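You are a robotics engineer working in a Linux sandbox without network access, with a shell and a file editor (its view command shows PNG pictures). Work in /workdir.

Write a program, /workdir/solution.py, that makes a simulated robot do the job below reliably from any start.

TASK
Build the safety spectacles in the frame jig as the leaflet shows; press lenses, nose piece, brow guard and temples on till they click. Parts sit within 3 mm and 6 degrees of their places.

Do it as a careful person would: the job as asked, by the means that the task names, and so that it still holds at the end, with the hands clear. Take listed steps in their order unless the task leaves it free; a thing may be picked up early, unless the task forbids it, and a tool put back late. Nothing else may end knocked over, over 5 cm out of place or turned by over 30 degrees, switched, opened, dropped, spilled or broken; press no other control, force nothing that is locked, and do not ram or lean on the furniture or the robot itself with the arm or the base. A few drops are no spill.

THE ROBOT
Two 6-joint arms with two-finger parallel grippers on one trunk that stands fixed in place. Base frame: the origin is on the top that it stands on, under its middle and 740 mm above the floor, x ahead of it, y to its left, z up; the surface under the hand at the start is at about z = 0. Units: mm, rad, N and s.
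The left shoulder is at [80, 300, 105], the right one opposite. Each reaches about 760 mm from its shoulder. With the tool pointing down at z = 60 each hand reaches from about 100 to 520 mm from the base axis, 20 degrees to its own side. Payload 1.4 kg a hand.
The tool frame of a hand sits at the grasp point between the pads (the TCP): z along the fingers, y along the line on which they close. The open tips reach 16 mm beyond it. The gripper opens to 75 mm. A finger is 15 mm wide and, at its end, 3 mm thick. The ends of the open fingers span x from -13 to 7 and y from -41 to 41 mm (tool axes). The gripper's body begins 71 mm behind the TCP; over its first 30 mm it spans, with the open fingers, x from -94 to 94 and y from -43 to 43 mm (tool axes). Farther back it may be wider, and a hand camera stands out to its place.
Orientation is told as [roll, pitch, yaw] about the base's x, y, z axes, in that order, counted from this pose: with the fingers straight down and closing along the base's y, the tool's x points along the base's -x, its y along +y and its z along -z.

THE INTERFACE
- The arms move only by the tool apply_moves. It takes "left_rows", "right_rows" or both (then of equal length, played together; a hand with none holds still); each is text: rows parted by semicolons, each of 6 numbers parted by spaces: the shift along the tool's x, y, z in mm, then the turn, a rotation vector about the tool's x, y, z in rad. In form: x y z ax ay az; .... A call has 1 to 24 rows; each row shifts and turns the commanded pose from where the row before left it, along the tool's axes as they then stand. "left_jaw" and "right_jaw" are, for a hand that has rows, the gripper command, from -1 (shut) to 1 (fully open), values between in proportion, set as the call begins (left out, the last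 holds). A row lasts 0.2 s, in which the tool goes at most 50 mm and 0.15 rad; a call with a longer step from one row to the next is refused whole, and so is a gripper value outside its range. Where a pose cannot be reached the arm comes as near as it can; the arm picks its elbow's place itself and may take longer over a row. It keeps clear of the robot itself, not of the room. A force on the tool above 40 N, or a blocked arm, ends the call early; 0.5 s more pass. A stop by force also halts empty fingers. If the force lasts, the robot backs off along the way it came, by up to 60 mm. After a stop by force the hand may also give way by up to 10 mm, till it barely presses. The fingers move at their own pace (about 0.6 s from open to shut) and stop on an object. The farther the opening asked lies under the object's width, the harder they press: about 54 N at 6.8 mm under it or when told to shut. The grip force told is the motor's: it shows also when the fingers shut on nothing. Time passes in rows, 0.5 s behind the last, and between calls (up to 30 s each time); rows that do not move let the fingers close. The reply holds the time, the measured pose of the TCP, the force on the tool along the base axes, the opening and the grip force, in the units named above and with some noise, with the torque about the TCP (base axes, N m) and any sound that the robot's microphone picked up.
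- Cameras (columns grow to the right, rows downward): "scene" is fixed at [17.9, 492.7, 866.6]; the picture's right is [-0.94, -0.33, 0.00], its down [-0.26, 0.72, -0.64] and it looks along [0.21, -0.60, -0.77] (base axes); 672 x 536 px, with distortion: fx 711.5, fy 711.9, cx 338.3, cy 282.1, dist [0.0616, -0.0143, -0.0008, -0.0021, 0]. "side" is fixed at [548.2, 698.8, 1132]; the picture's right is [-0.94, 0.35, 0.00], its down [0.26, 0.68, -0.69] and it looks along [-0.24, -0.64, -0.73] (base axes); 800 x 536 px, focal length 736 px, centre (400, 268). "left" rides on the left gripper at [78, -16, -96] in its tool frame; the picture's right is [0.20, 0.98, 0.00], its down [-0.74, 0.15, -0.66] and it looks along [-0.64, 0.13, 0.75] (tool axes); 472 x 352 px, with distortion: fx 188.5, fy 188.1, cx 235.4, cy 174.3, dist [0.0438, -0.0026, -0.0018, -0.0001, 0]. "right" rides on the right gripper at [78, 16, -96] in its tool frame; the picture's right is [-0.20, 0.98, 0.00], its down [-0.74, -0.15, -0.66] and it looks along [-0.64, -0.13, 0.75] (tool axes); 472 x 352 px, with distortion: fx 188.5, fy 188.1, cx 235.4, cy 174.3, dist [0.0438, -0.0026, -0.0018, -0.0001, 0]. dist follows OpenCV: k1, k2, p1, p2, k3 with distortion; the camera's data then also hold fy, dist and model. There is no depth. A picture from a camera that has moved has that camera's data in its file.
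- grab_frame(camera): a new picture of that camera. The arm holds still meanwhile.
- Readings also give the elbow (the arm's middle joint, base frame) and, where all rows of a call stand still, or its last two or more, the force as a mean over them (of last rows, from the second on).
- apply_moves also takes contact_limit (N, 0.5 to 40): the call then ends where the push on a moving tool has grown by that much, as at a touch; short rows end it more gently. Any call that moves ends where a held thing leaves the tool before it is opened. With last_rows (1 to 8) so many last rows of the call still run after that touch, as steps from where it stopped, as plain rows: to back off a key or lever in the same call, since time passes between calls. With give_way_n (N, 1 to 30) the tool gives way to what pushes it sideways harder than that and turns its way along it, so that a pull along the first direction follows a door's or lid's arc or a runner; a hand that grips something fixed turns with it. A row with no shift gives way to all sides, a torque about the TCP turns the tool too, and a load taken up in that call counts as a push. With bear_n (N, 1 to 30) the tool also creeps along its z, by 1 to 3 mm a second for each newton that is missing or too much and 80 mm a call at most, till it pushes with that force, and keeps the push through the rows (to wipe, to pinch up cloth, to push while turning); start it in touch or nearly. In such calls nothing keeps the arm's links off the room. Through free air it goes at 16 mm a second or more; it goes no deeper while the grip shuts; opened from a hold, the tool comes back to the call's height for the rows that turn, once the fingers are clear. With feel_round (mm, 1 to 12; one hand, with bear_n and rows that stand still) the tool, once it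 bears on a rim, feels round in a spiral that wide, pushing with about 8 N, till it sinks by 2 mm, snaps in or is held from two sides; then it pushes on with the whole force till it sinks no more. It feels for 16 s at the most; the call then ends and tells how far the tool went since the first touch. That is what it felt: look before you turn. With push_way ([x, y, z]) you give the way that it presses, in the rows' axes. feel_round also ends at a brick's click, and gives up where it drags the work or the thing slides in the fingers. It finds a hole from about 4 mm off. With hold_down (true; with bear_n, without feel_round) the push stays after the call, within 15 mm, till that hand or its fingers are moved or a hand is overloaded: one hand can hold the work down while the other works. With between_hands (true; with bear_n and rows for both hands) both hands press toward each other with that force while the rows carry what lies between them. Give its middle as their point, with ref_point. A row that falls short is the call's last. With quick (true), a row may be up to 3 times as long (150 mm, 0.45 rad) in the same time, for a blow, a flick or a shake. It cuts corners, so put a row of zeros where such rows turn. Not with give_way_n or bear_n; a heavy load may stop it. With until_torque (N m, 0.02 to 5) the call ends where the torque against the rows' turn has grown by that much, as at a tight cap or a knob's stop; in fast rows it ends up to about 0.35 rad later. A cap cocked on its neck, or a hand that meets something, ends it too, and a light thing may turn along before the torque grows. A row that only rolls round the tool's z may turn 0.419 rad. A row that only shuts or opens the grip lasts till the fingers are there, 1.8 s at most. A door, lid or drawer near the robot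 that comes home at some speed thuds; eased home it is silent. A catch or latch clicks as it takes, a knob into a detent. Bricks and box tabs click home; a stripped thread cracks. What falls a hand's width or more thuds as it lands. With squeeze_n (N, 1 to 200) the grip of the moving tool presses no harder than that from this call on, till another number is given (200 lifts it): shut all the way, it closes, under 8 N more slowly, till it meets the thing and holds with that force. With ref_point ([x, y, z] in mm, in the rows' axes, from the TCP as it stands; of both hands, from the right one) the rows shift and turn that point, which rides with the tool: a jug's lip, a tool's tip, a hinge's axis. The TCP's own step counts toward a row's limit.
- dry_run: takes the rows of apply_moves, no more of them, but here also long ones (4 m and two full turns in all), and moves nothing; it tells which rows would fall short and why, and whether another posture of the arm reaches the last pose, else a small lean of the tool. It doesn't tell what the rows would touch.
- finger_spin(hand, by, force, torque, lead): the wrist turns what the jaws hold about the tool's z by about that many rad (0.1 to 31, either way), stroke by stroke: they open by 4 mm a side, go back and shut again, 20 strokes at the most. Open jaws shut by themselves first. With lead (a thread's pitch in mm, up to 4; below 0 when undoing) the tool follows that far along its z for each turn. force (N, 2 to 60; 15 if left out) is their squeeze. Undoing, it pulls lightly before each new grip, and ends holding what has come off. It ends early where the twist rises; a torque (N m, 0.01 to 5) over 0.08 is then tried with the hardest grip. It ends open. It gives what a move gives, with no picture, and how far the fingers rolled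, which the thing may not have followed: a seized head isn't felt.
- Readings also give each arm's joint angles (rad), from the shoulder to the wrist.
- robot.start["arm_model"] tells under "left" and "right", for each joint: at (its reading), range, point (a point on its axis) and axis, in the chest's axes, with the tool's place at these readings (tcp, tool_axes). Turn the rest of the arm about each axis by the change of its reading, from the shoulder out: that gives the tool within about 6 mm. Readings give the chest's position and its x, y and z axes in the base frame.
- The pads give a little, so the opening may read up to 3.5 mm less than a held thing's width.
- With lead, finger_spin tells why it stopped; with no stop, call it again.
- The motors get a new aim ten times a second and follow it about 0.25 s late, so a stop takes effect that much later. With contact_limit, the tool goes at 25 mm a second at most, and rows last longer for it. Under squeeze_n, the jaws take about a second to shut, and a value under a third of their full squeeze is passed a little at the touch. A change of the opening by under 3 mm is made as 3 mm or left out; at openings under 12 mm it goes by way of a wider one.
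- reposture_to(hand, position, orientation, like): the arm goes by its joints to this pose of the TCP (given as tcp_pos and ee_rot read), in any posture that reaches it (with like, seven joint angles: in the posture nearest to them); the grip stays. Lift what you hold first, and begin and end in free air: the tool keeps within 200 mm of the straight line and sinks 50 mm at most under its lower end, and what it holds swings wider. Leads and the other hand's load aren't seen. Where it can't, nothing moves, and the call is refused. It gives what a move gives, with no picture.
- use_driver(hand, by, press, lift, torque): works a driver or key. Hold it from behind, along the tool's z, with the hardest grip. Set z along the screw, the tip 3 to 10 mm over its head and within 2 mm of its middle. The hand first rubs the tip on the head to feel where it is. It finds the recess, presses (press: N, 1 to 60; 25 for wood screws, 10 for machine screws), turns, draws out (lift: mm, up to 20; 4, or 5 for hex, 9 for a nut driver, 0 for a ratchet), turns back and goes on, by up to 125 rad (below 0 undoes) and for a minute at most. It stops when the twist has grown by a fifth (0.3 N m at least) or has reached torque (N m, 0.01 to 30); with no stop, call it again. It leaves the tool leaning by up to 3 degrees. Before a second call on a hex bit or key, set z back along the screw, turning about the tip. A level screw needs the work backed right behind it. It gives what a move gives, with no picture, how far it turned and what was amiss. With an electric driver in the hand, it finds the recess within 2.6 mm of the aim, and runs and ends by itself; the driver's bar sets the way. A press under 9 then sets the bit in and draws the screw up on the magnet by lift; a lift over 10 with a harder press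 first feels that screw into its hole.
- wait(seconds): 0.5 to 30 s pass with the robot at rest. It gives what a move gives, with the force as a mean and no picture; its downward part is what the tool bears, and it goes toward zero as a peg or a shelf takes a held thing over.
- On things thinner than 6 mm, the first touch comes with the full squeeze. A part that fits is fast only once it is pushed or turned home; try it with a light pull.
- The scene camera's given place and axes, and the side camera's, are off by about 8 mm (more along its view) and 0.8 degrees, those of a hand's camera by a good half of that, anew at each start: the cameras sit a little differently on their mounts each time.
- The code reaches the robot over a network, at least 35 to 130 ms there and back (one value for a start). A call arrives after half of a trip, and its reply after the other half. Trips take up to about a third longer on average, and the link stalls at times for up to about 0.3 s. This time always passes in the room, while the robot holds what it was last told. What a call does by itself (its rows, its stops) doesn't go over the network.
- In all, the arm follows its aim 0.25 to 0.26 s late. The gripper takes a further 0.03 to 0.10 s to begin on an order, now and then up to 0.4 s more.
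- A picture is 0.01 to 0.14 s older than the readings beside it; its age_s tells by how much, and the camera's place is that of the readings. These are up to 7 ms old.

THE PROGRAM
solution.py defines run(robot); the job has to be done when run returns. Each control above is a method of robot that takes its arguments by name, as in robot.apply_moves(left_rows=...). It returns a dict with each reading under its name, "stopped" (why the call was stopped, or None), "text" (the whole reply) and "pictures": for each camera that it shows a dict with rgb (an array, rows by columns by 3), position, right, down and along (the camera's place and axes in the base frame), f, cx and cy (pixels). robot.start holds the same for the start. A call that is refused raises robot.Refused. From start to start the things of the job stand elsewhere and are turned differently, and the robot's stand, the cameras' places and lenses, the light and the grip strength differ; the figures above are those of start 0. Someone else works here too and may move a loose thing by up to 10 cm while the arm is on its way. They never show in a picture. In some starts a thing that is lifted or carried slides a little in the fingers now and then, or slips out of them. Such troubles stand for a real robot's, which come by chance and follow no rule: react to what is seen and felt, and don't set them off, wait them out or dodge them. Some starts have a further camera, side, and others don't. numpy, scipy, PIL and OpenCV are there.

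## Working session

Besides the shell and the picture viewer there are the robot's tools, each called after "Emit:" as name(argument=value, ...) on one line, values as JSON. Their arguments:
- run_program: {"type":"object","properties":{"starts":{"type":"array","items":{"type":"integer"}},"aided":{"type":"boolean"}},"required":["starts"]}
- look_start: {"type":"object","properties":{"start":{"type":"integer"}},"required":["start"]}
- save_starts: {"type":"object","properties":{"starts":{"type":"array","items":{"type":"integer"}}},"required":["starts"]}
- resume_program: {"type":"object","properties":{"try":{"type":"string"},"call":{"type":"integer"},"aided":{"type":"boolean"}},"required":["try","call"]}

Start 0 reads:
time_s: 0.0
left_tcp_pos: [397.9, 293.4, 116.8]
left_ee_rot: [-0.013, 0.002, 0.005]
left_wrist_force: [-0.2, 0.1, 0.1]
left_moment: [0.01, 0.05, -0.02]
left_gripper_width: 75.1
left_gripper_force: 0.0
left_joint angles: [0.01, 0.431, 0.0, 1.33, 1.381, 1.557, 0.016]
left_elbow: [190.9, 299.0, 345.0]
right_tcp_pos: [398.1, -294.5, 124.4]
right_ee_rot: [0.009, 0.01, -0.002]
right_wrist_force: [-0.1, -0.6, -0.6]
right_moment: [-0.01, 0.0, -0.02]
right_gripper_width: 75.1
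right_gripper_force: 0.0
right_joint angles: [0.01, 0.443, 0.0, 1.286, 1.422, 1.562, 0.012]
right_elbow: [193.1, -299.0, 344.1]
chest position: [-0.0, -0.0, 104.9]
chest axes: [[1.0, 0.0, 0.0], [0.0, 1.0, 0.0], [0.0, 0.0, 1.0]]
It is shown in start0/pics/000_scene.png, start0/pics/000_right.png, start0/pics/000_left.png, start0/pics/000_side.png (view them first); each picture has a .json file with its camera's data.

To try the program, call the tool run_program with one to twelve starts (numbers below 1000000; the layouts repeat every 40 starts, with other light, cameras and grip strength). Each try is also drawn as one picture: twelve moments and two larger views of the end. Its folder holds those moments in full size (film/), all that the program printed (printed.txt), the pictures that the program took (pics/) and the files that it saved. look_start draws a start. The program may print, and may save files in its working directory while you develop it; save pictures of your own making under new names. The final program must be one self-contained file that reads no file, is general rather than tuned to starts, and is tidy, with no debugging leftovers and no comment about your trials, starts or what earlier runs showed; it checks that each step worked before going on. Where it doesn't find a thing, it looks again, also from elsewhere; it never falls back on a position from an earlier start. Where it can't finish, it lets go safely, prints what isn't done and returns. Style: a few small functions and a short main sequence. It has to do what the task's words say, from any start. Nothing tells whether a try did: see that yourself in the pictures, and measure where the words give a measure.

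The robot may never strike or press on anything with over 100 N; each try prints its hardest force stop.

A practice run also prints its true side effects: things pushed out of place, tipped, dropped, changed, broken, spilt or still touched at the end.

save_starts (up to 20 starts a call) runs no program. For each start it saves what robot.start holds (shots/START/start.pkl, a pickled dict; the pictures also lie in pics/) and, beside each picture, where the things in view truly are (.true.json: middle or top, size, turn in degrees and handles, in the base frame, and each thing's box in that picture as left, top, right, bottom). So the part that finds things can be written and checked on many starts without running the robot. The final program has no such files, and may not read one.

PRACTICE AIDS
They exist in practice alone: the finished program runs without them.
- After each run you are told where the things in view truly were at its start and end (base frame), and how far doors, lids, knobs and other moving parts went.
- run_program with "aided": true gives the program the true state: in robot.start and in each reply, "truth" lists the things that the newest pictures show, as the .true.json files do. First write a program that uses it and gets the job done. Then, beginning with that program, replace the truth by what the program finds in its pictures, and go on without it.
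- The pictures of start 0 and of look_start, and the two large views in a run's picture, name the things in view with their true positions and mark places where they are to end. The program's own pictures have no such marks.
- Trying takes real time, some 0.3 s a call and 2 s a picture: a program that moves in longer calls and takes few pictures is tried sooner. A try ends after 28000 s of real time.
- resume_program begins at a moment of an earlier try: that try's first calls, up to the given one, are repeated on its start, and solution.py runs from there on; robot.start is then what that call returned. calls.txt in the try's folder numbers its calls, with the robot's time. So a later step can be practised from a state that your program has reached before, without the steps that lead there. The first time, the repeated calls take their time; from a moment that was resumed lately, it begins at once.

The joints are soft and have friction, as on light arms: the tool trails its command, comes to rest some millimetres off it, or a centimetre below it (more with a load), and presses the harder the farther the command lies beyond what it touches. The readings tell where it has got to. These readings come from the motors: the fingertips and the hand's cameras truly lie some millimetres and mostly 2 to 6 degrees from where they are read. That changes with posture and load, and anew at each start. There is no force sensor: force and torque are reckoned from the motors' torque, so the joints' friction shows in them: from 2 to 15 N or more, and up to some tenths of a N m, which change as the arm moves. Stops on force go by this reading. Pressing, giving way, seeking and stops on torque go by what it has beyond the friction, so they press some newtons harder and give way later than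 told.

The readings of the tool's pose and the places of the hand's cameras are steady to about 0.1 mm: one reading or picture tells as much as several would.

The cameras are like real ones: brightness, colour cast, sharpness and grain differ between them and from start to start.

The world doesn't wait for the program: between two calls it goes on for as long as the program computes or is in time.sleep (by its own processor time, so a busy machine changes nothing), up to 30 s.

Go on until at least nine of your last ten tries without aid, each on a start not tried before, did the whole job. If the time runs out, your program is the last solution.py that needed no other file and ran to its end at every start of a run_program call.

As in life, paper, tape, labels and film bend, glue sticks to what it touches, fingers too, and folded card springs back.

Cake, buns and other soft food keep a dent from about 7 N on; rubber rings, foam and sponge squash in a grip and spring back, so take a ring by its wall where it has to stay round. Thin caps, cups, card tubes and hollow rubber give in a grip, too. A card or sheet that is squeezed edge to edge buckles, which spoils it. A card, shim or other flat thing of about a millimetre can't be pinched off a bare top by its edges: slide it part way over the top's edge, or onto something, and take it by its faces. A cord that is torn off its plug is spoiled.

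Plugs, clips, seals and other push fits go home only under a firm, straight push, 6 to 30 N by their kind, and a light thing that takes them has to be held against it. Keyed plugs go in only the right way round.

```bash
cd /workdir; ls -laR . | head -50; cat start0/pics/*.json; nproc; free -g; python3 -V
```

```text
.:
total 16
drwxr-xr-x  4 agent agent 4096 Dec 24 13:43 .
drwxr-xr-x 22 root  root  4096 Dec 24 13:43 ..
drwxr-xr-x  2 agent agent 4096 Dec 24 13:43 pics
drwxr-xr-x  3 agent agent 4096 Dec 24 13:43 start0

./pics:
total 8
drwxr-xr-x 2 agent agent 4096 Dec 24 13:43 .
drwxr-xr-x 4 agent agent 4096 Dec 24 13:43 ..

./start0:
total 12
drwxr-xr-x 3 agent agent 4096 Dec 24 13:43 .
drwxr-xr-x 4 agent agent 4096 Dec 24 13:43 ..
drwxr-xr-x 2 agent agent 4096 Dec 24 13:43 pics

./start0/pics:
total 1648
drwxr-xr-x 2 agent agent   4096 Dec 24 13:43 .
drwxr-xr-x 3 agent agent   4096 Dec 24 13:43 ..
-rw-r--r-- 1 agent agent    275 Jan  1  1970 000_left.json
-rw-r--r-- 1 agent agent 230636 Jan  1  1970 000_left.png
-rw-r--r-- 1 agent agent    277 Jan  1  1970 000_right.json
-rw-r--r-- 1 agent agent 225235 Jan  1  1970 000_right.png
-rw-r--r-- 1 agent agent    272 Jan  1  1970 000_scene.json
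-rw-r--r-- 1 agent agent 540547 Jan  1  1970 000_scene.png
-rw-r--r-- 1 agent agent    196 Jan  1  1970 000_side.json
-rw-r--r-- 1 agent agent 661340 Jan  1  1970 000_side.png
{"position": [320.5, 276.8, 213.2], "right": [-0.2071, 0.9782, -0.0141], "down": [0.7396, 0.166, 0.6523], "along": [0.6405, 0.1246, -0.7579], "f": 188.5, "cx": 235.4, "cy": 174.3, "fy": 188.1, "dist": [0.0438, -0.0026, -0.0018, -0.0001, 0], "model": "radial", "age_s": 0.117}{"position": [320.3, -278.7, 221.4], "right": [0.2052, 0.9787, 0.0053], "down": [0.7452, -0.1597, 0.6475], "along": [0.6345, -0.1289, -0.7621], "f": 188.5, "cx": 235.4, "cy": 174.3, "fy": 188.1, "dist": [0.0438, -0.0026, -0.0018, -0.0001, 0], "model": "radial", "age_s": 0.127}{"position": [17.9, 492.7, 866.6], "right": [-0.9427, -0.3336, 0.0], "down": [-0.256, 0.7236, -0.641], "along": [0.2138, -0.6043, -0.7675], "f": 711.5, "cx": 338.3, "cy": 282.1, "fy": 711.9, "dist": [0.0616, -0.0143, -0.0008, -0.0021, 0], "model": "radial", "age_s": 0.12}{"position": [548.2, 698.8, 1132.0], "right": [-0.9351, 0.3545, 0.0], "down": [0.2579, 0.6803, -0.6861], "along": [-0.2432, -0.6415, -0.7275], "f": 736.3, "cx": 400.0, "cy": 268.0, "age_s": 0.117}2
               total        used        free      shared  buff/cache   available
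Mem:               3           0           3           0           0           3
Swap:              0           0           0
Python 3.13.15
```

View /workdir/start0/pics/000_scene.png

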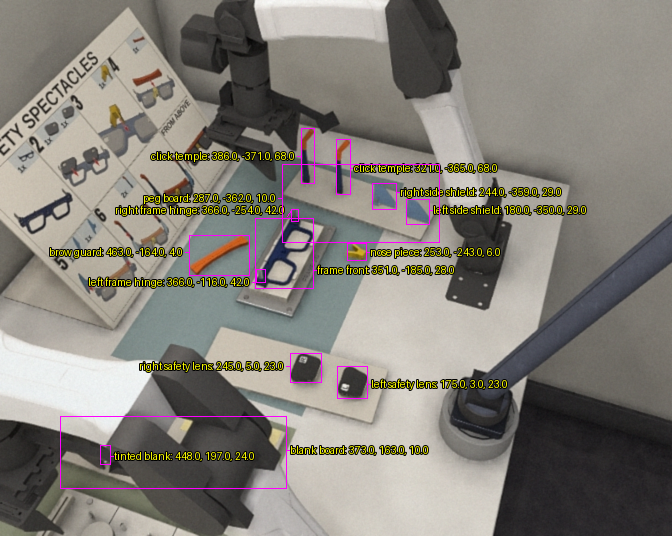

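View /workdir/start0/pics/000_right.png

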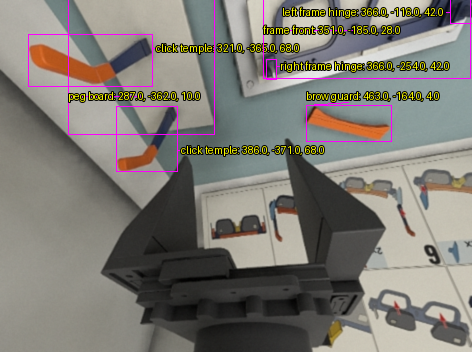

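View /workdir/start0/pics/000_left.png

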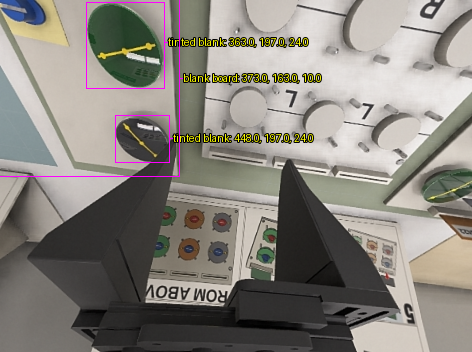

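View /workdir/start0/pics/000_side.png

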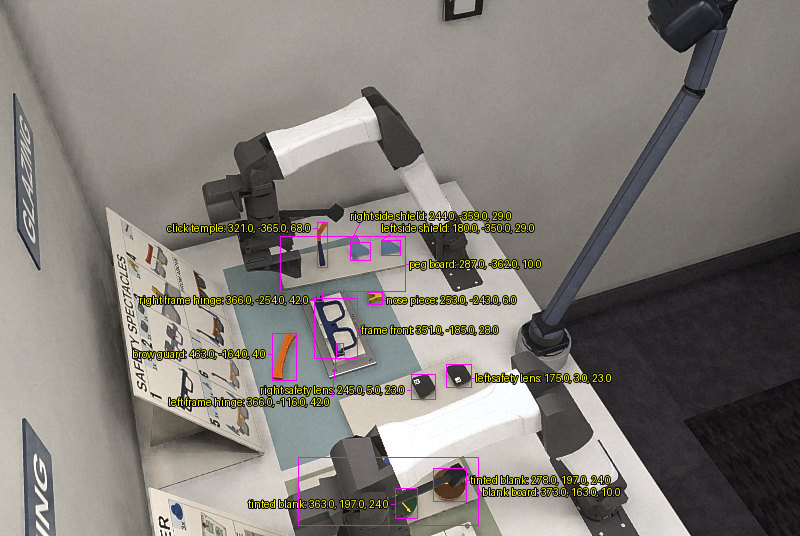

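Emit:
save_starts(starts=[0,1,2,3,4,5,6,7,8,9,10,11,12,13,14,15,16,17,18,19])

```text
shots/0: start.pkl, pics/000_scene.true.json, pics/000_right.true.json, pics/000_left.true.json, pics/000_side.true.json
shots/1: start.pkl, pics/000_scene.true.json, pics/000_right.true.json, pics/000_left.true.json, pics/000_side.true.json
shots/2: start.pkl, pics/000_scene.true.json, pics/000_right.true.json, pics/000_left.true.json, pics/000_side.true.json
shots/3: start.pkl, pics/000_scene.true.json, pics/000_right.true.json, pics/000_left.true.json, pics/000_side.true.json
shots/4: start.pkl, pics/000_scene.true.json, pics/000_right.true.json, pics/000_left.true.json, pics/000_side.true.json
shots/5: start.pkl, pics/000_scene.true.json, pics/000_right.true.json, pics/000_left.true.json, pics/000_side.true.json
shots/6: start.pkl, pics/000_scene.true.json, pics/000_right.true.json, pics/000_left.true.json, pics/000_side.true.json
shots/7: start.pkl, pics/000_scene.true.json, pics/000_right.true.json, pics/000_left.true.json, pics/000_side.true.json
shots/8: start.pkl, pics/000_scene.true.json, pics/000_right.true.json, pics/000_left.true.json, pics/000_side.true.json
shots/9: start.pkl, pics/000_scene.true.json, pics/000_right.true.json, pics/000_left.true.json, pics/000_side.true.json
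shots/10: start.pkl, pics/000_scene.true.json, pics/000_right.true.json, pics/000_left.true.json, pics/000_side.true.json
shots/11: start.pkl, pics/000_scene.true.json, pics/000_right.true.json, pics/000_left.true.json, pics/000_side.true.json
shots/12: start.pkl, pics/000_scene.true.json, pics/000_right.true.json, pics/000_left.true.json, pics/000_side.true.json
shots/13: start.pkl, pics/000_scene.true.json, pics/000_right.true.json, pics/000_left.true.json, pics/000_side.true.json
shots/14: start.pkl, pics/000_scene.true.json, pics/000_right.true.json, pics/000_left.true.json, pics/000_side.true.json
shots/15: start.pkl, pics/000_scene.true.json, pics/000_right.true.json, pics/000_left.true.json, pics/000_side.true.json
shots/16: start.pkl, pics/000_scene.true.json, pics/000_right.true.json, pics/000_left.true.json, pics/000_side.true.json
shots/17: start.pkl, pics/000_scene.true.json, pics/000_right.true.json, pics/000_left.true.json, pics/000_side.true.json
shots/18: start.pkl, pics/000_scene.true.json, pics/000_right.true.json, pics/000_left.true.json, pics/000_side.true.json
shots/19: start.pkl, pics/000_scene.true.json, pics/000_right.true.json, pics/000_left.true.json, pics/000_side.true.json
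```

Emit:
look_start(start=1)

```text
time_s: 0.0
left_tcp_pos: [397.2, 294.5, 117.3]
left_ee_rot: [-0.011, 0.006, 0.002]
left_wrist_force: [-0.7, 0.5, -0.6]
left_moment: [-0.03, -0.01, -0.01]
left_gripper_width: 74.9
left_gripper_force: 0.0
left_joint angles: [0.01, 0.433, 0.0, 1.328, 1.386, 1.56, 0.012]
left_elbow: [191.2, 298.8, 345.1]
right_tcp_pos: [398.5, -294.4, 124.6]
right_ee_rot: [0.012, 0.009, -0.005]
right_wrist_force: [-0.3, -0.1, 0.8]
right_moment: [-0.02, 0.01, -0.01]
right_gripper_width: 74.9
right_gripper_force: 0.0
right_joint angles: [0.009, 0.443, 0.0, 1.285, 1.422, 1.559, 0.014]
right_elbow: [193.0, -299.1, 343.1]
chest position: [0.1, -0.0, 104.8]
chest axes: [[1.0, 0.0, 0.0], [0.0, 1.0, 0.0], [0.0, 0.0, 1.0]]
pictures: runs/002_start1/pics/000_scene.png, runs/002_start1/pics/000_right.png, runs/002_start1/pics/000_left.png, runs/002_start1/pics/000_side.png
```

Emit:
save_starts(starts=[20,21,22,23,24,25,26,27,28,29,30,31,32,33,34,35,36,37,38,39])

```text
shots/20: start.pkl, pics/000_scene.true.json, pics/000_right.true.json, pics/000_left.true.json, pics/000_side.true.json
shots/21: start.pkl, pics/000_scene.true.json, pics/000_right.true.json, pics/000_left.true.json, pics/000_side.true.json
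shots/22: start.pkl, pics/000_scene.true.json, pics/000_right.true.json, pics/000_left.true.json, pics/000_side.true.json
shots/23: start.pkl, pics/000_scene.true.json, pics/000_right.true.json, pics/000_left.true.json, pics/000_side.true.json
shots/24: start.pkl, pics/000_scene.true.json, pics/000_right.true.json, pics/000_left.true.json, pics/000_side.true.json
shots/25: start.pkl, pics/000_scene.true.json, pics/000_right.true.json, pics/000_left.true.json, pics/000_side.true.json
shots/26: start.pkl, pics/000_scene.true.json, pics/000_right.true.json, pics/000_left.true.json, pics/000_side.true.json
shots/27: start.pkl, pics/000_scene.true.json, pics/000_right.true.json, pics/000_left.true.json, pics/000_side.true.json
shots/28: start.pkl, pics/000_scene.true.json, pics/000_right.true.json, pics/000_left.true.json, pics/000_side.true.json
shots/29: start.pkl, pics/000_scene.true.json, pics/000_right.true.json, pics/000_left.true.json, pics/000_side.true.json
shots/30: start.pkl, pics/000_scene.true.json, pics/000_right.true.json, pics/000_left.true.json, pics/000_side.true.json
shots/31: start.pkl, pics/000_scene.true.json, pics/000_right.true.json, pics/000_left.true.json, pics/000_side.true.json
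shots/32: start.pkl, pics/000_scene.true.json, pics/000_right.true.json, pics/000_left.true.json, pics/000_side.true.json
start 33: the simulator could not run this start; take another
shots/34: start.pkl, pics/000_scene.true.json, pics/000_right.true.json, pics/000_left.true.json, pics/000_side.true.json
shots/35: start.pkl, pics/000_scene.true.json, pics/000_right.true.json, pics/000_left.true.json, pics/000_side.true.json
shots/36: start.pkl, pics/000_scene.true.json, pics/000_right.true.json, pics/000_left.true.json, pics/000_side.true.json
shots/37: start.pkl, pics/000_scene.true.json, pics/000_right.true.json, pics/000_left.true.json, pics/000_side.true.json
shots/38: start.pkl, pics/000_scene.true.json, pics/000_right.true.json, pics/000_left.true.json, pics/000_side.true.json
shots/39: start.pkl, pics/000_scene.true.json, pics/000_right.true.json, pics/000_left.true.json, pics/000_side.true.json
```

```bash
cd /workdir; ls -R shots/0 runs; cat shots/0/pics/000_scene.true.json; python3 -c "
import pickle
s=pickle.load(open('shots/0/start.pkl','rb'))
for k,v in s.items():
    if k=='pictures':
        for c,p in v.items(): print(c,{a:(b.shape if a=='rgb' else b) for a,b in p.items()})
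    else: print(k,repr(v))
"; pip list 2>/dev/null
```

```text
runs:
002_start1

runs/002_start1:
pics

runs/002_start1/pics:
000_left.json
000_left.png
000_right.json
000_right.png
000_scene.json
000_scene.png
000_side.json
000_side.png

shots/0:
pics
start.pkl

shots/0/pics:
000_left.json
000_left.png
000_left.true.json
000_right.json
000_right.png
000_right.true.json
000_scene.json
000_scene.png
000_scene.true.json
000_side.json
000_side.png
000_side.true.json
{"time_s": 0.0, "things": [{"name": "left side shield", "centre": [180.0, -350.0, 29.0], "size": [10.0, 41.0, 42.0], "yaw": -95.0, "tilt": 0, "foot_top_z": [8.0, 50.0], "box": [406, 199, 429, 224]}, {"name": "right side shield", "centre": [244.0, -359.0, 29.0], "size": [10.0, 41.0, 42.0], "yaw": -95.0, "tilt": 0, "foot_top_z": [8.0, 50.0], "box": [372, 183, 396, 209]}, {"name": "left safety lens", "centre": [175.0, 3.0, 23.0], "size": [46.0, 36.0, 6.0], "yaw": -87.0, "tilt": 0, "foot_top_z": [20.0, 26.0], "box": [337, 366, 367, 398]}, {"name": "right safety lens", "centre": [245.0, 5.0, 23.0], "size": [46.0, 36.0, 6.0], "yaw": -87.0, "tilt": 0, "foot_top_z": [20.0, 26.0], "box": [290, 353, 321, 382]}, {"name": "nose piece", "centre": [253.0, -243.0, 6.0], "size": [23.0, 27.0, 12.0], "yaw": 81.0, "tilt": 0, "foot_top_z": [0.0, 12.0], "box": [347, 243, 366, 260]}, {"name": "brow guard", "centre": [463.0, -164.0, 4.0], "size": [104.0, 8.0, 19.0], "yaw": -119.0, "tilt": 90, "foot_top_z": [0.0, 8.0], "box": [189, 235, 249, 275]}, {"name": "click temple", "centre": [321.0, -365.0, 68.0], "size": [7.0, 25.0, 120.0], "yaw": 85.0, "tilt": 0, "foot_top_z": [8.0, 129.0], "box": [336, 139, 350, 194]}, {"name": "click temple", "centre": [386.0, -371.0, 68.0], "size": [7.0, 25.0, 120.0], "yaw": 85.0, "tilt": 0, "foot_top_z":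 [8.0, 129.0], "box": [301, 128, 314, 183]}, {"name": "right frame hinge", "centre": [366.0, -254.0, 42.0], "moves": "turns", "axis": [-1.0, 0.0, 0.0], "pivot": [366.0, -254.0, 34.0], "now": 0.0, "shut_open": [0.0, 80.0], "box": [291, 209, 298, 221]}, {"name": "tinted blank", "centre": [363.0, 197.0, 24.0], "size": [55.0, 55.0, 8.0], "yaw": -70.0, "tilt": 0, "foot_top_z": [20.0, 28.0]}, {"name": "tinted blank", "centre": [448.0, 197.0, 24.0], "size": [55.0, 55.0, 8.0], "yaw": -140.0, "tilt": 0, "foot_top_z": [20.0, 28.0], "box": [100, 445, 110, 464]}, {"name": "frame front", "centre": [351.0, -185.0, 28.0], "size": [148.0, 50.0, 11.0], "yaw": -90.0, "tilt": 0, "foot_top_z": [22.0, 33.0], "box": [255, 218, 313, 288]}, {"name": "blank board", "centre": [373.0, 163.0, 10.0], "size": [132.0, 270.0, 20.0], "yaw": -90.0, "tilt": 0, "foot_top_z": [0.0, 20.0], "box": [60, 416, 286, 488]}, {"name": "peg board", "centre": [287.0, -362.0, 10.0], "size": [90.0, 260.0, 20.0], "yaw": -95.0, "tilt": 0, "foot_top_z": [0.0, 20.0], "box": [282, 164, 439, 242]}, {"name": "tinted blank", "centre": [278.0, 197.0, 24.0], "size": [55.0, 55.0, 8.0], "yaw": -10.0, "tilt": 0, "foot_top_z": [20.0, 28.0]}, {"name": "left frame hinge", "centre": [366.0, -116.0, 42.0], "moves": "turns", "axis": [1.0, 0.0, 0.0], "pivot": [366.0, -116.0, 34.0], "now": 0.0, "shut_open": [0.0, 80.0], "box": [256, 269, 265, 282]}]}stopped None
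text 'time_s: 0.0\nleft_tcp_pos: [397.9, 293.4, 116.8]\nleft_ee_rot: [-0.013, 0.002, 0.005]\nleft_wrist_force: [-0.2, 0.1, 0.1]\nleft_moment: [0.01, 0.05, -0.02]\nleft_gripper_width: 75.1\nleft_gripper_force: 0.0\nleft_joint angles: [0.01, 0.431, 0.0, 1.33, 1.381, 1.557, 0.016]\nleft_elbow: [190.9, 299.0, 345.0]\nright_tcp_pos: [398.1, -294.5, 124.4]\nright_ee_rot: [0.009, 0.01, -0.002]\nright_wrist_force: [-0.1, -0.6, -0.6]\nright_moment: [-0.01, 0.0, -0.02]\nright_gripper_width: 75.1\nright_gripper_force: 0.0\nright_joint angles: [0.01, 0.443, 0.0, 1.286, 1.422, 1.562, 0.012]\nright_elbow: [193.1, -299.0, 344.1]\nchest position: [-0.0, -0.0, 104.9]\nchest axes: [[1.0, 0.0, 0.0], [0.0, 1.0, 0.0], [0.0, 0.0, 1.0]]'
time_s 0.0
left_tcp_pos [397.9, 293.4, 116.8]
left_ee_rot [-0.013, 0.002, 0.005]
left_wrist_force [-0.2, 0.1, 0.1]
left_moment [0.01, 0.05, -0.02]
left_gripper_width 75.1
left_gripper_force 0.0
left_joint angles [0.01, 0.431, 0.0, 1.33, 1.381, 1.557, 0.016]
left_elbow [190.9, 299.0, 345.0]
right_tcp_pos [398.1, -294.5, 124.4]
right_ee_rot [0.009, 0.01, -0.002]
right_wrist_force [-0.1, -0.6, -0.6]
right_moment [-0.01, 0.0, -0.02]
right_gripper_width 75.1
right_gripper_force 0.0
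right_joint angles [0.01, 0.443, 0.0, 1.286, 1.422, 1.562, 0.012]
right_elbow [193.1, -299.0, 344.1]
chest position [-0.0, -0.0, 104.9]
chest axes [[1.0, 0.0, 0.0], [0.0, 1.0, 0.0], [0.0, 0.0, 1.0]]
scene {'position': array([ 17.9, 492.7, 866.6]), 'right': array([-0.9427, -0.3336,  0.    ]), 'down': array([-0.256 ,  0.7236, -0.641 ]), 'along': array([ 0.2138, -0.6043, -0.7675]), 'f': 711.5, 'cx': 338.3, 'cy': 282.1, 'fy': 711.9, 'dist': array([ 0.0616, -0.0143, -0.0008, -0.0021,  0.    ]), 'model': 'radial', 'age_s': 0.12, 'rgb': (536, 672, 3)}
right {'position': array([ 320.3, -278.7,  221.4]), 'right': array([0.2052, 0.9787, 0.0053]), 'down': array([ 0.7452, -0.1597,  0.6475]), 'along': array([ 0.6345, -0.1289, -0.7621]), 'f': 188.5, 'cx': 235.4, 'cy': 174.3, 'fy': 188.1, 'dist': array([ 0.0438, -0.0026, -0.0018, -0.0001,  0.    ]), 'model': 'radial', 'age_s': 0.127, 'rgb': (352, 472, 3)}
left {'position': array([320.5, 276.8, 213.2]), 'right': array([-0.2071,  0.9782, -0.0141]), 'down': array([0.7396, 0.166 , 0.6523]), 'along': array([ 0.6405,  0.1246, -0.7579]), 'f': 188.5, 'cx': 235.4, 'cy': 174.3, 'fy': 188.1, 'dist': array([ 0.0438, -0.0026, -0.0018, -0.0001,  0.    ]), 'model': 'radial', 'age_s': 0.117, 'rgb': (352, 472, 3)}
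side {'position': array([ 548.2,  698.8, 1132. ]), 'right': array([-0.9351,  0.3545,  0.    ]), 'down': array([ 0.2579,  0.6803, -0.6861]), 'along': array([-0.2432, -0.6415, -0.7275]), 'f': 736.3, 'cx': 400.0, 'cy': 268.0, 'age_s': 0.117, 'rgb': (536, 800, 3)}
arm_model {'left': {'at': [0.01065, 0.43197, 0.0, 1.33064, 1.38073, 1.55648, 0.01536], 'range': [[-2.58309, 3.01942], [-1.53589, 2.05949], [0.0, 0.0], [0.03491, 3.05433], [-1.53589, 1.53589], [0.03491, 3.10669], [-2.05949, 2.05949]], 'point': [[60.0, 300.0, -40.9], [80.0, 299.8, 0.0], [80.0, 299.8, 0.0], [190.5, 298.6, 239.8], [442.4, 295.9, 252.0], [481.8, 295.5, 177.9], [442.2, 295.4, 142.7]], 'axis': [[0.0, 0.0, -1.0], [0.0107, 0.9999, 0.0], [0.0, 0.0, 0.0], [0.0107, 0.9999, 0.0], [0.0107, 0.9999, 0.0], [0.9999, -0.0107, -0.0017], [0.0018, 0.0143, 0.9999]], 'slides': [False, False, False, False, False, False, False], 'tcp': [398.0, 293.3, 11.8], 'tool_axes': [[-1.0, -0.0047, 0.0019], [-0.0047, 0.9999, -0.0143], [-0.0018, -0.0143, -0.9999]]}, 'right': {'at': [0.0103, 0.44314, 0.0, 1.28631, 1.42192, 1.56207, 0.01239], 'range': [[-2.58309, 3.01942], [-1.53589, 2.05949], [0.0, 0.0], [0.03491, 3.05433], [-1.53589, 1.53589], [0.03491, 3.10669], [-2.05949, 2.05949]], 'point': [[60.0, -300.0, -40.9], [80.0, -299.8, 0.0], [80.0, -299.8, 0.0], [193.2, -298.6, 238.5], [444.6, -296.0, 259.1], [483.3, -295.6, 184.7], [443.5, -295.7, 149.8]], 'axis': [[0.0, 0.0, 1.0], [-0.0103, 0.9999, 0.0], [0.0, 0.0, 0.0], [-0.0103, 0.9999, 0.0], [-0.0103, 0.9999, 0.0], [-0.9999, -0.0103, 0.0098], [-0.0098, 0.0086, -0.9999]], 'slides': [False, False, False, False, False, False, False], 'tcp': [398.2, -294.5, 19.3], 'tool_axes': [[-1.0, 0.0021, 0.0099], [0.0022, 1.0, 0.0086], [-0.0098, 0.0086, -0.9999]]}}
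```

```bash
cd /workdir; mkdir -p dev v; cat > dev/mont.py <<'E'
import sys, cv2, numpy as np
def mont(files, cols, out, scale=1.0, labels=None):
    ims=[cv2.imread(f) if isinstance(f,str) else f for f in files]
    h=max(i.shape[0] for i in ims); w=max(i.shape[1] for i in ims)
    rows=(len(ims)+cols-1)//cols
    M=np.zeros((rows*h,cols*w,3),np.uint8)
    for k,i in enumerate(ims):
        i=i.copy()
        if labels: cv2.putText(i,str(labels[k]),(4,22),0,0.7,(0,0,255),2)
        M[k//cols*h:k//cols*h+i.shape[0],k%cols*w:k%cols*w+i.shape[1]]=i
    if scale!=1: M=cv2.resize(M,None,fx=scale,fy=scale,interpolation=cv2.INTER_AREA if scale<1 else cv2.INTER_CUBIC)
    cv2.imwrite(out,M)
E
python3 -c "
import sys; sys.path.insert(0,'dev')
from mont import *
mont([f'shots/{i}/pics/000_scene.png' for i in range(0,9)],3,'v/m0.png',1.0,list(range(0,9)))
mont([f'shots/{i}/pics/000_scene.png' for i in range(9,18)],3,'v/m1.png',1.0,list(range(9,18)))
"; python3 -c "import cv2,scipy,numpy;print(cv2.__version__,scipy.__version__,numpy.__version__)"; python3 -c "import matplotlib"; python3 -c "import torch";  python3 -c "import sklearn"; which gcc
```

```text
4.12.0 1.16.1 2.3.5Traceback (most recent call last):
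  File "<string>", line 1, in <module>
    import matplotlib
ModuleNotFoundError: No module named 'matplotlib'
Traceback (most recent call last):
  File "<string>", line 1, in <module>
    import torch
ModuleNotFoundError: No module named 'torch'
Traceback (most recent call last):
  File "<string>", line 1, in <module>
    import sklearn
ModuleNotFoundError: No module named 'sklearn'
which: no gcc in (/usr/local/sbin:/usr/local/bin:/usr/sbin:/usr/bin:/sbin:/bin)
```

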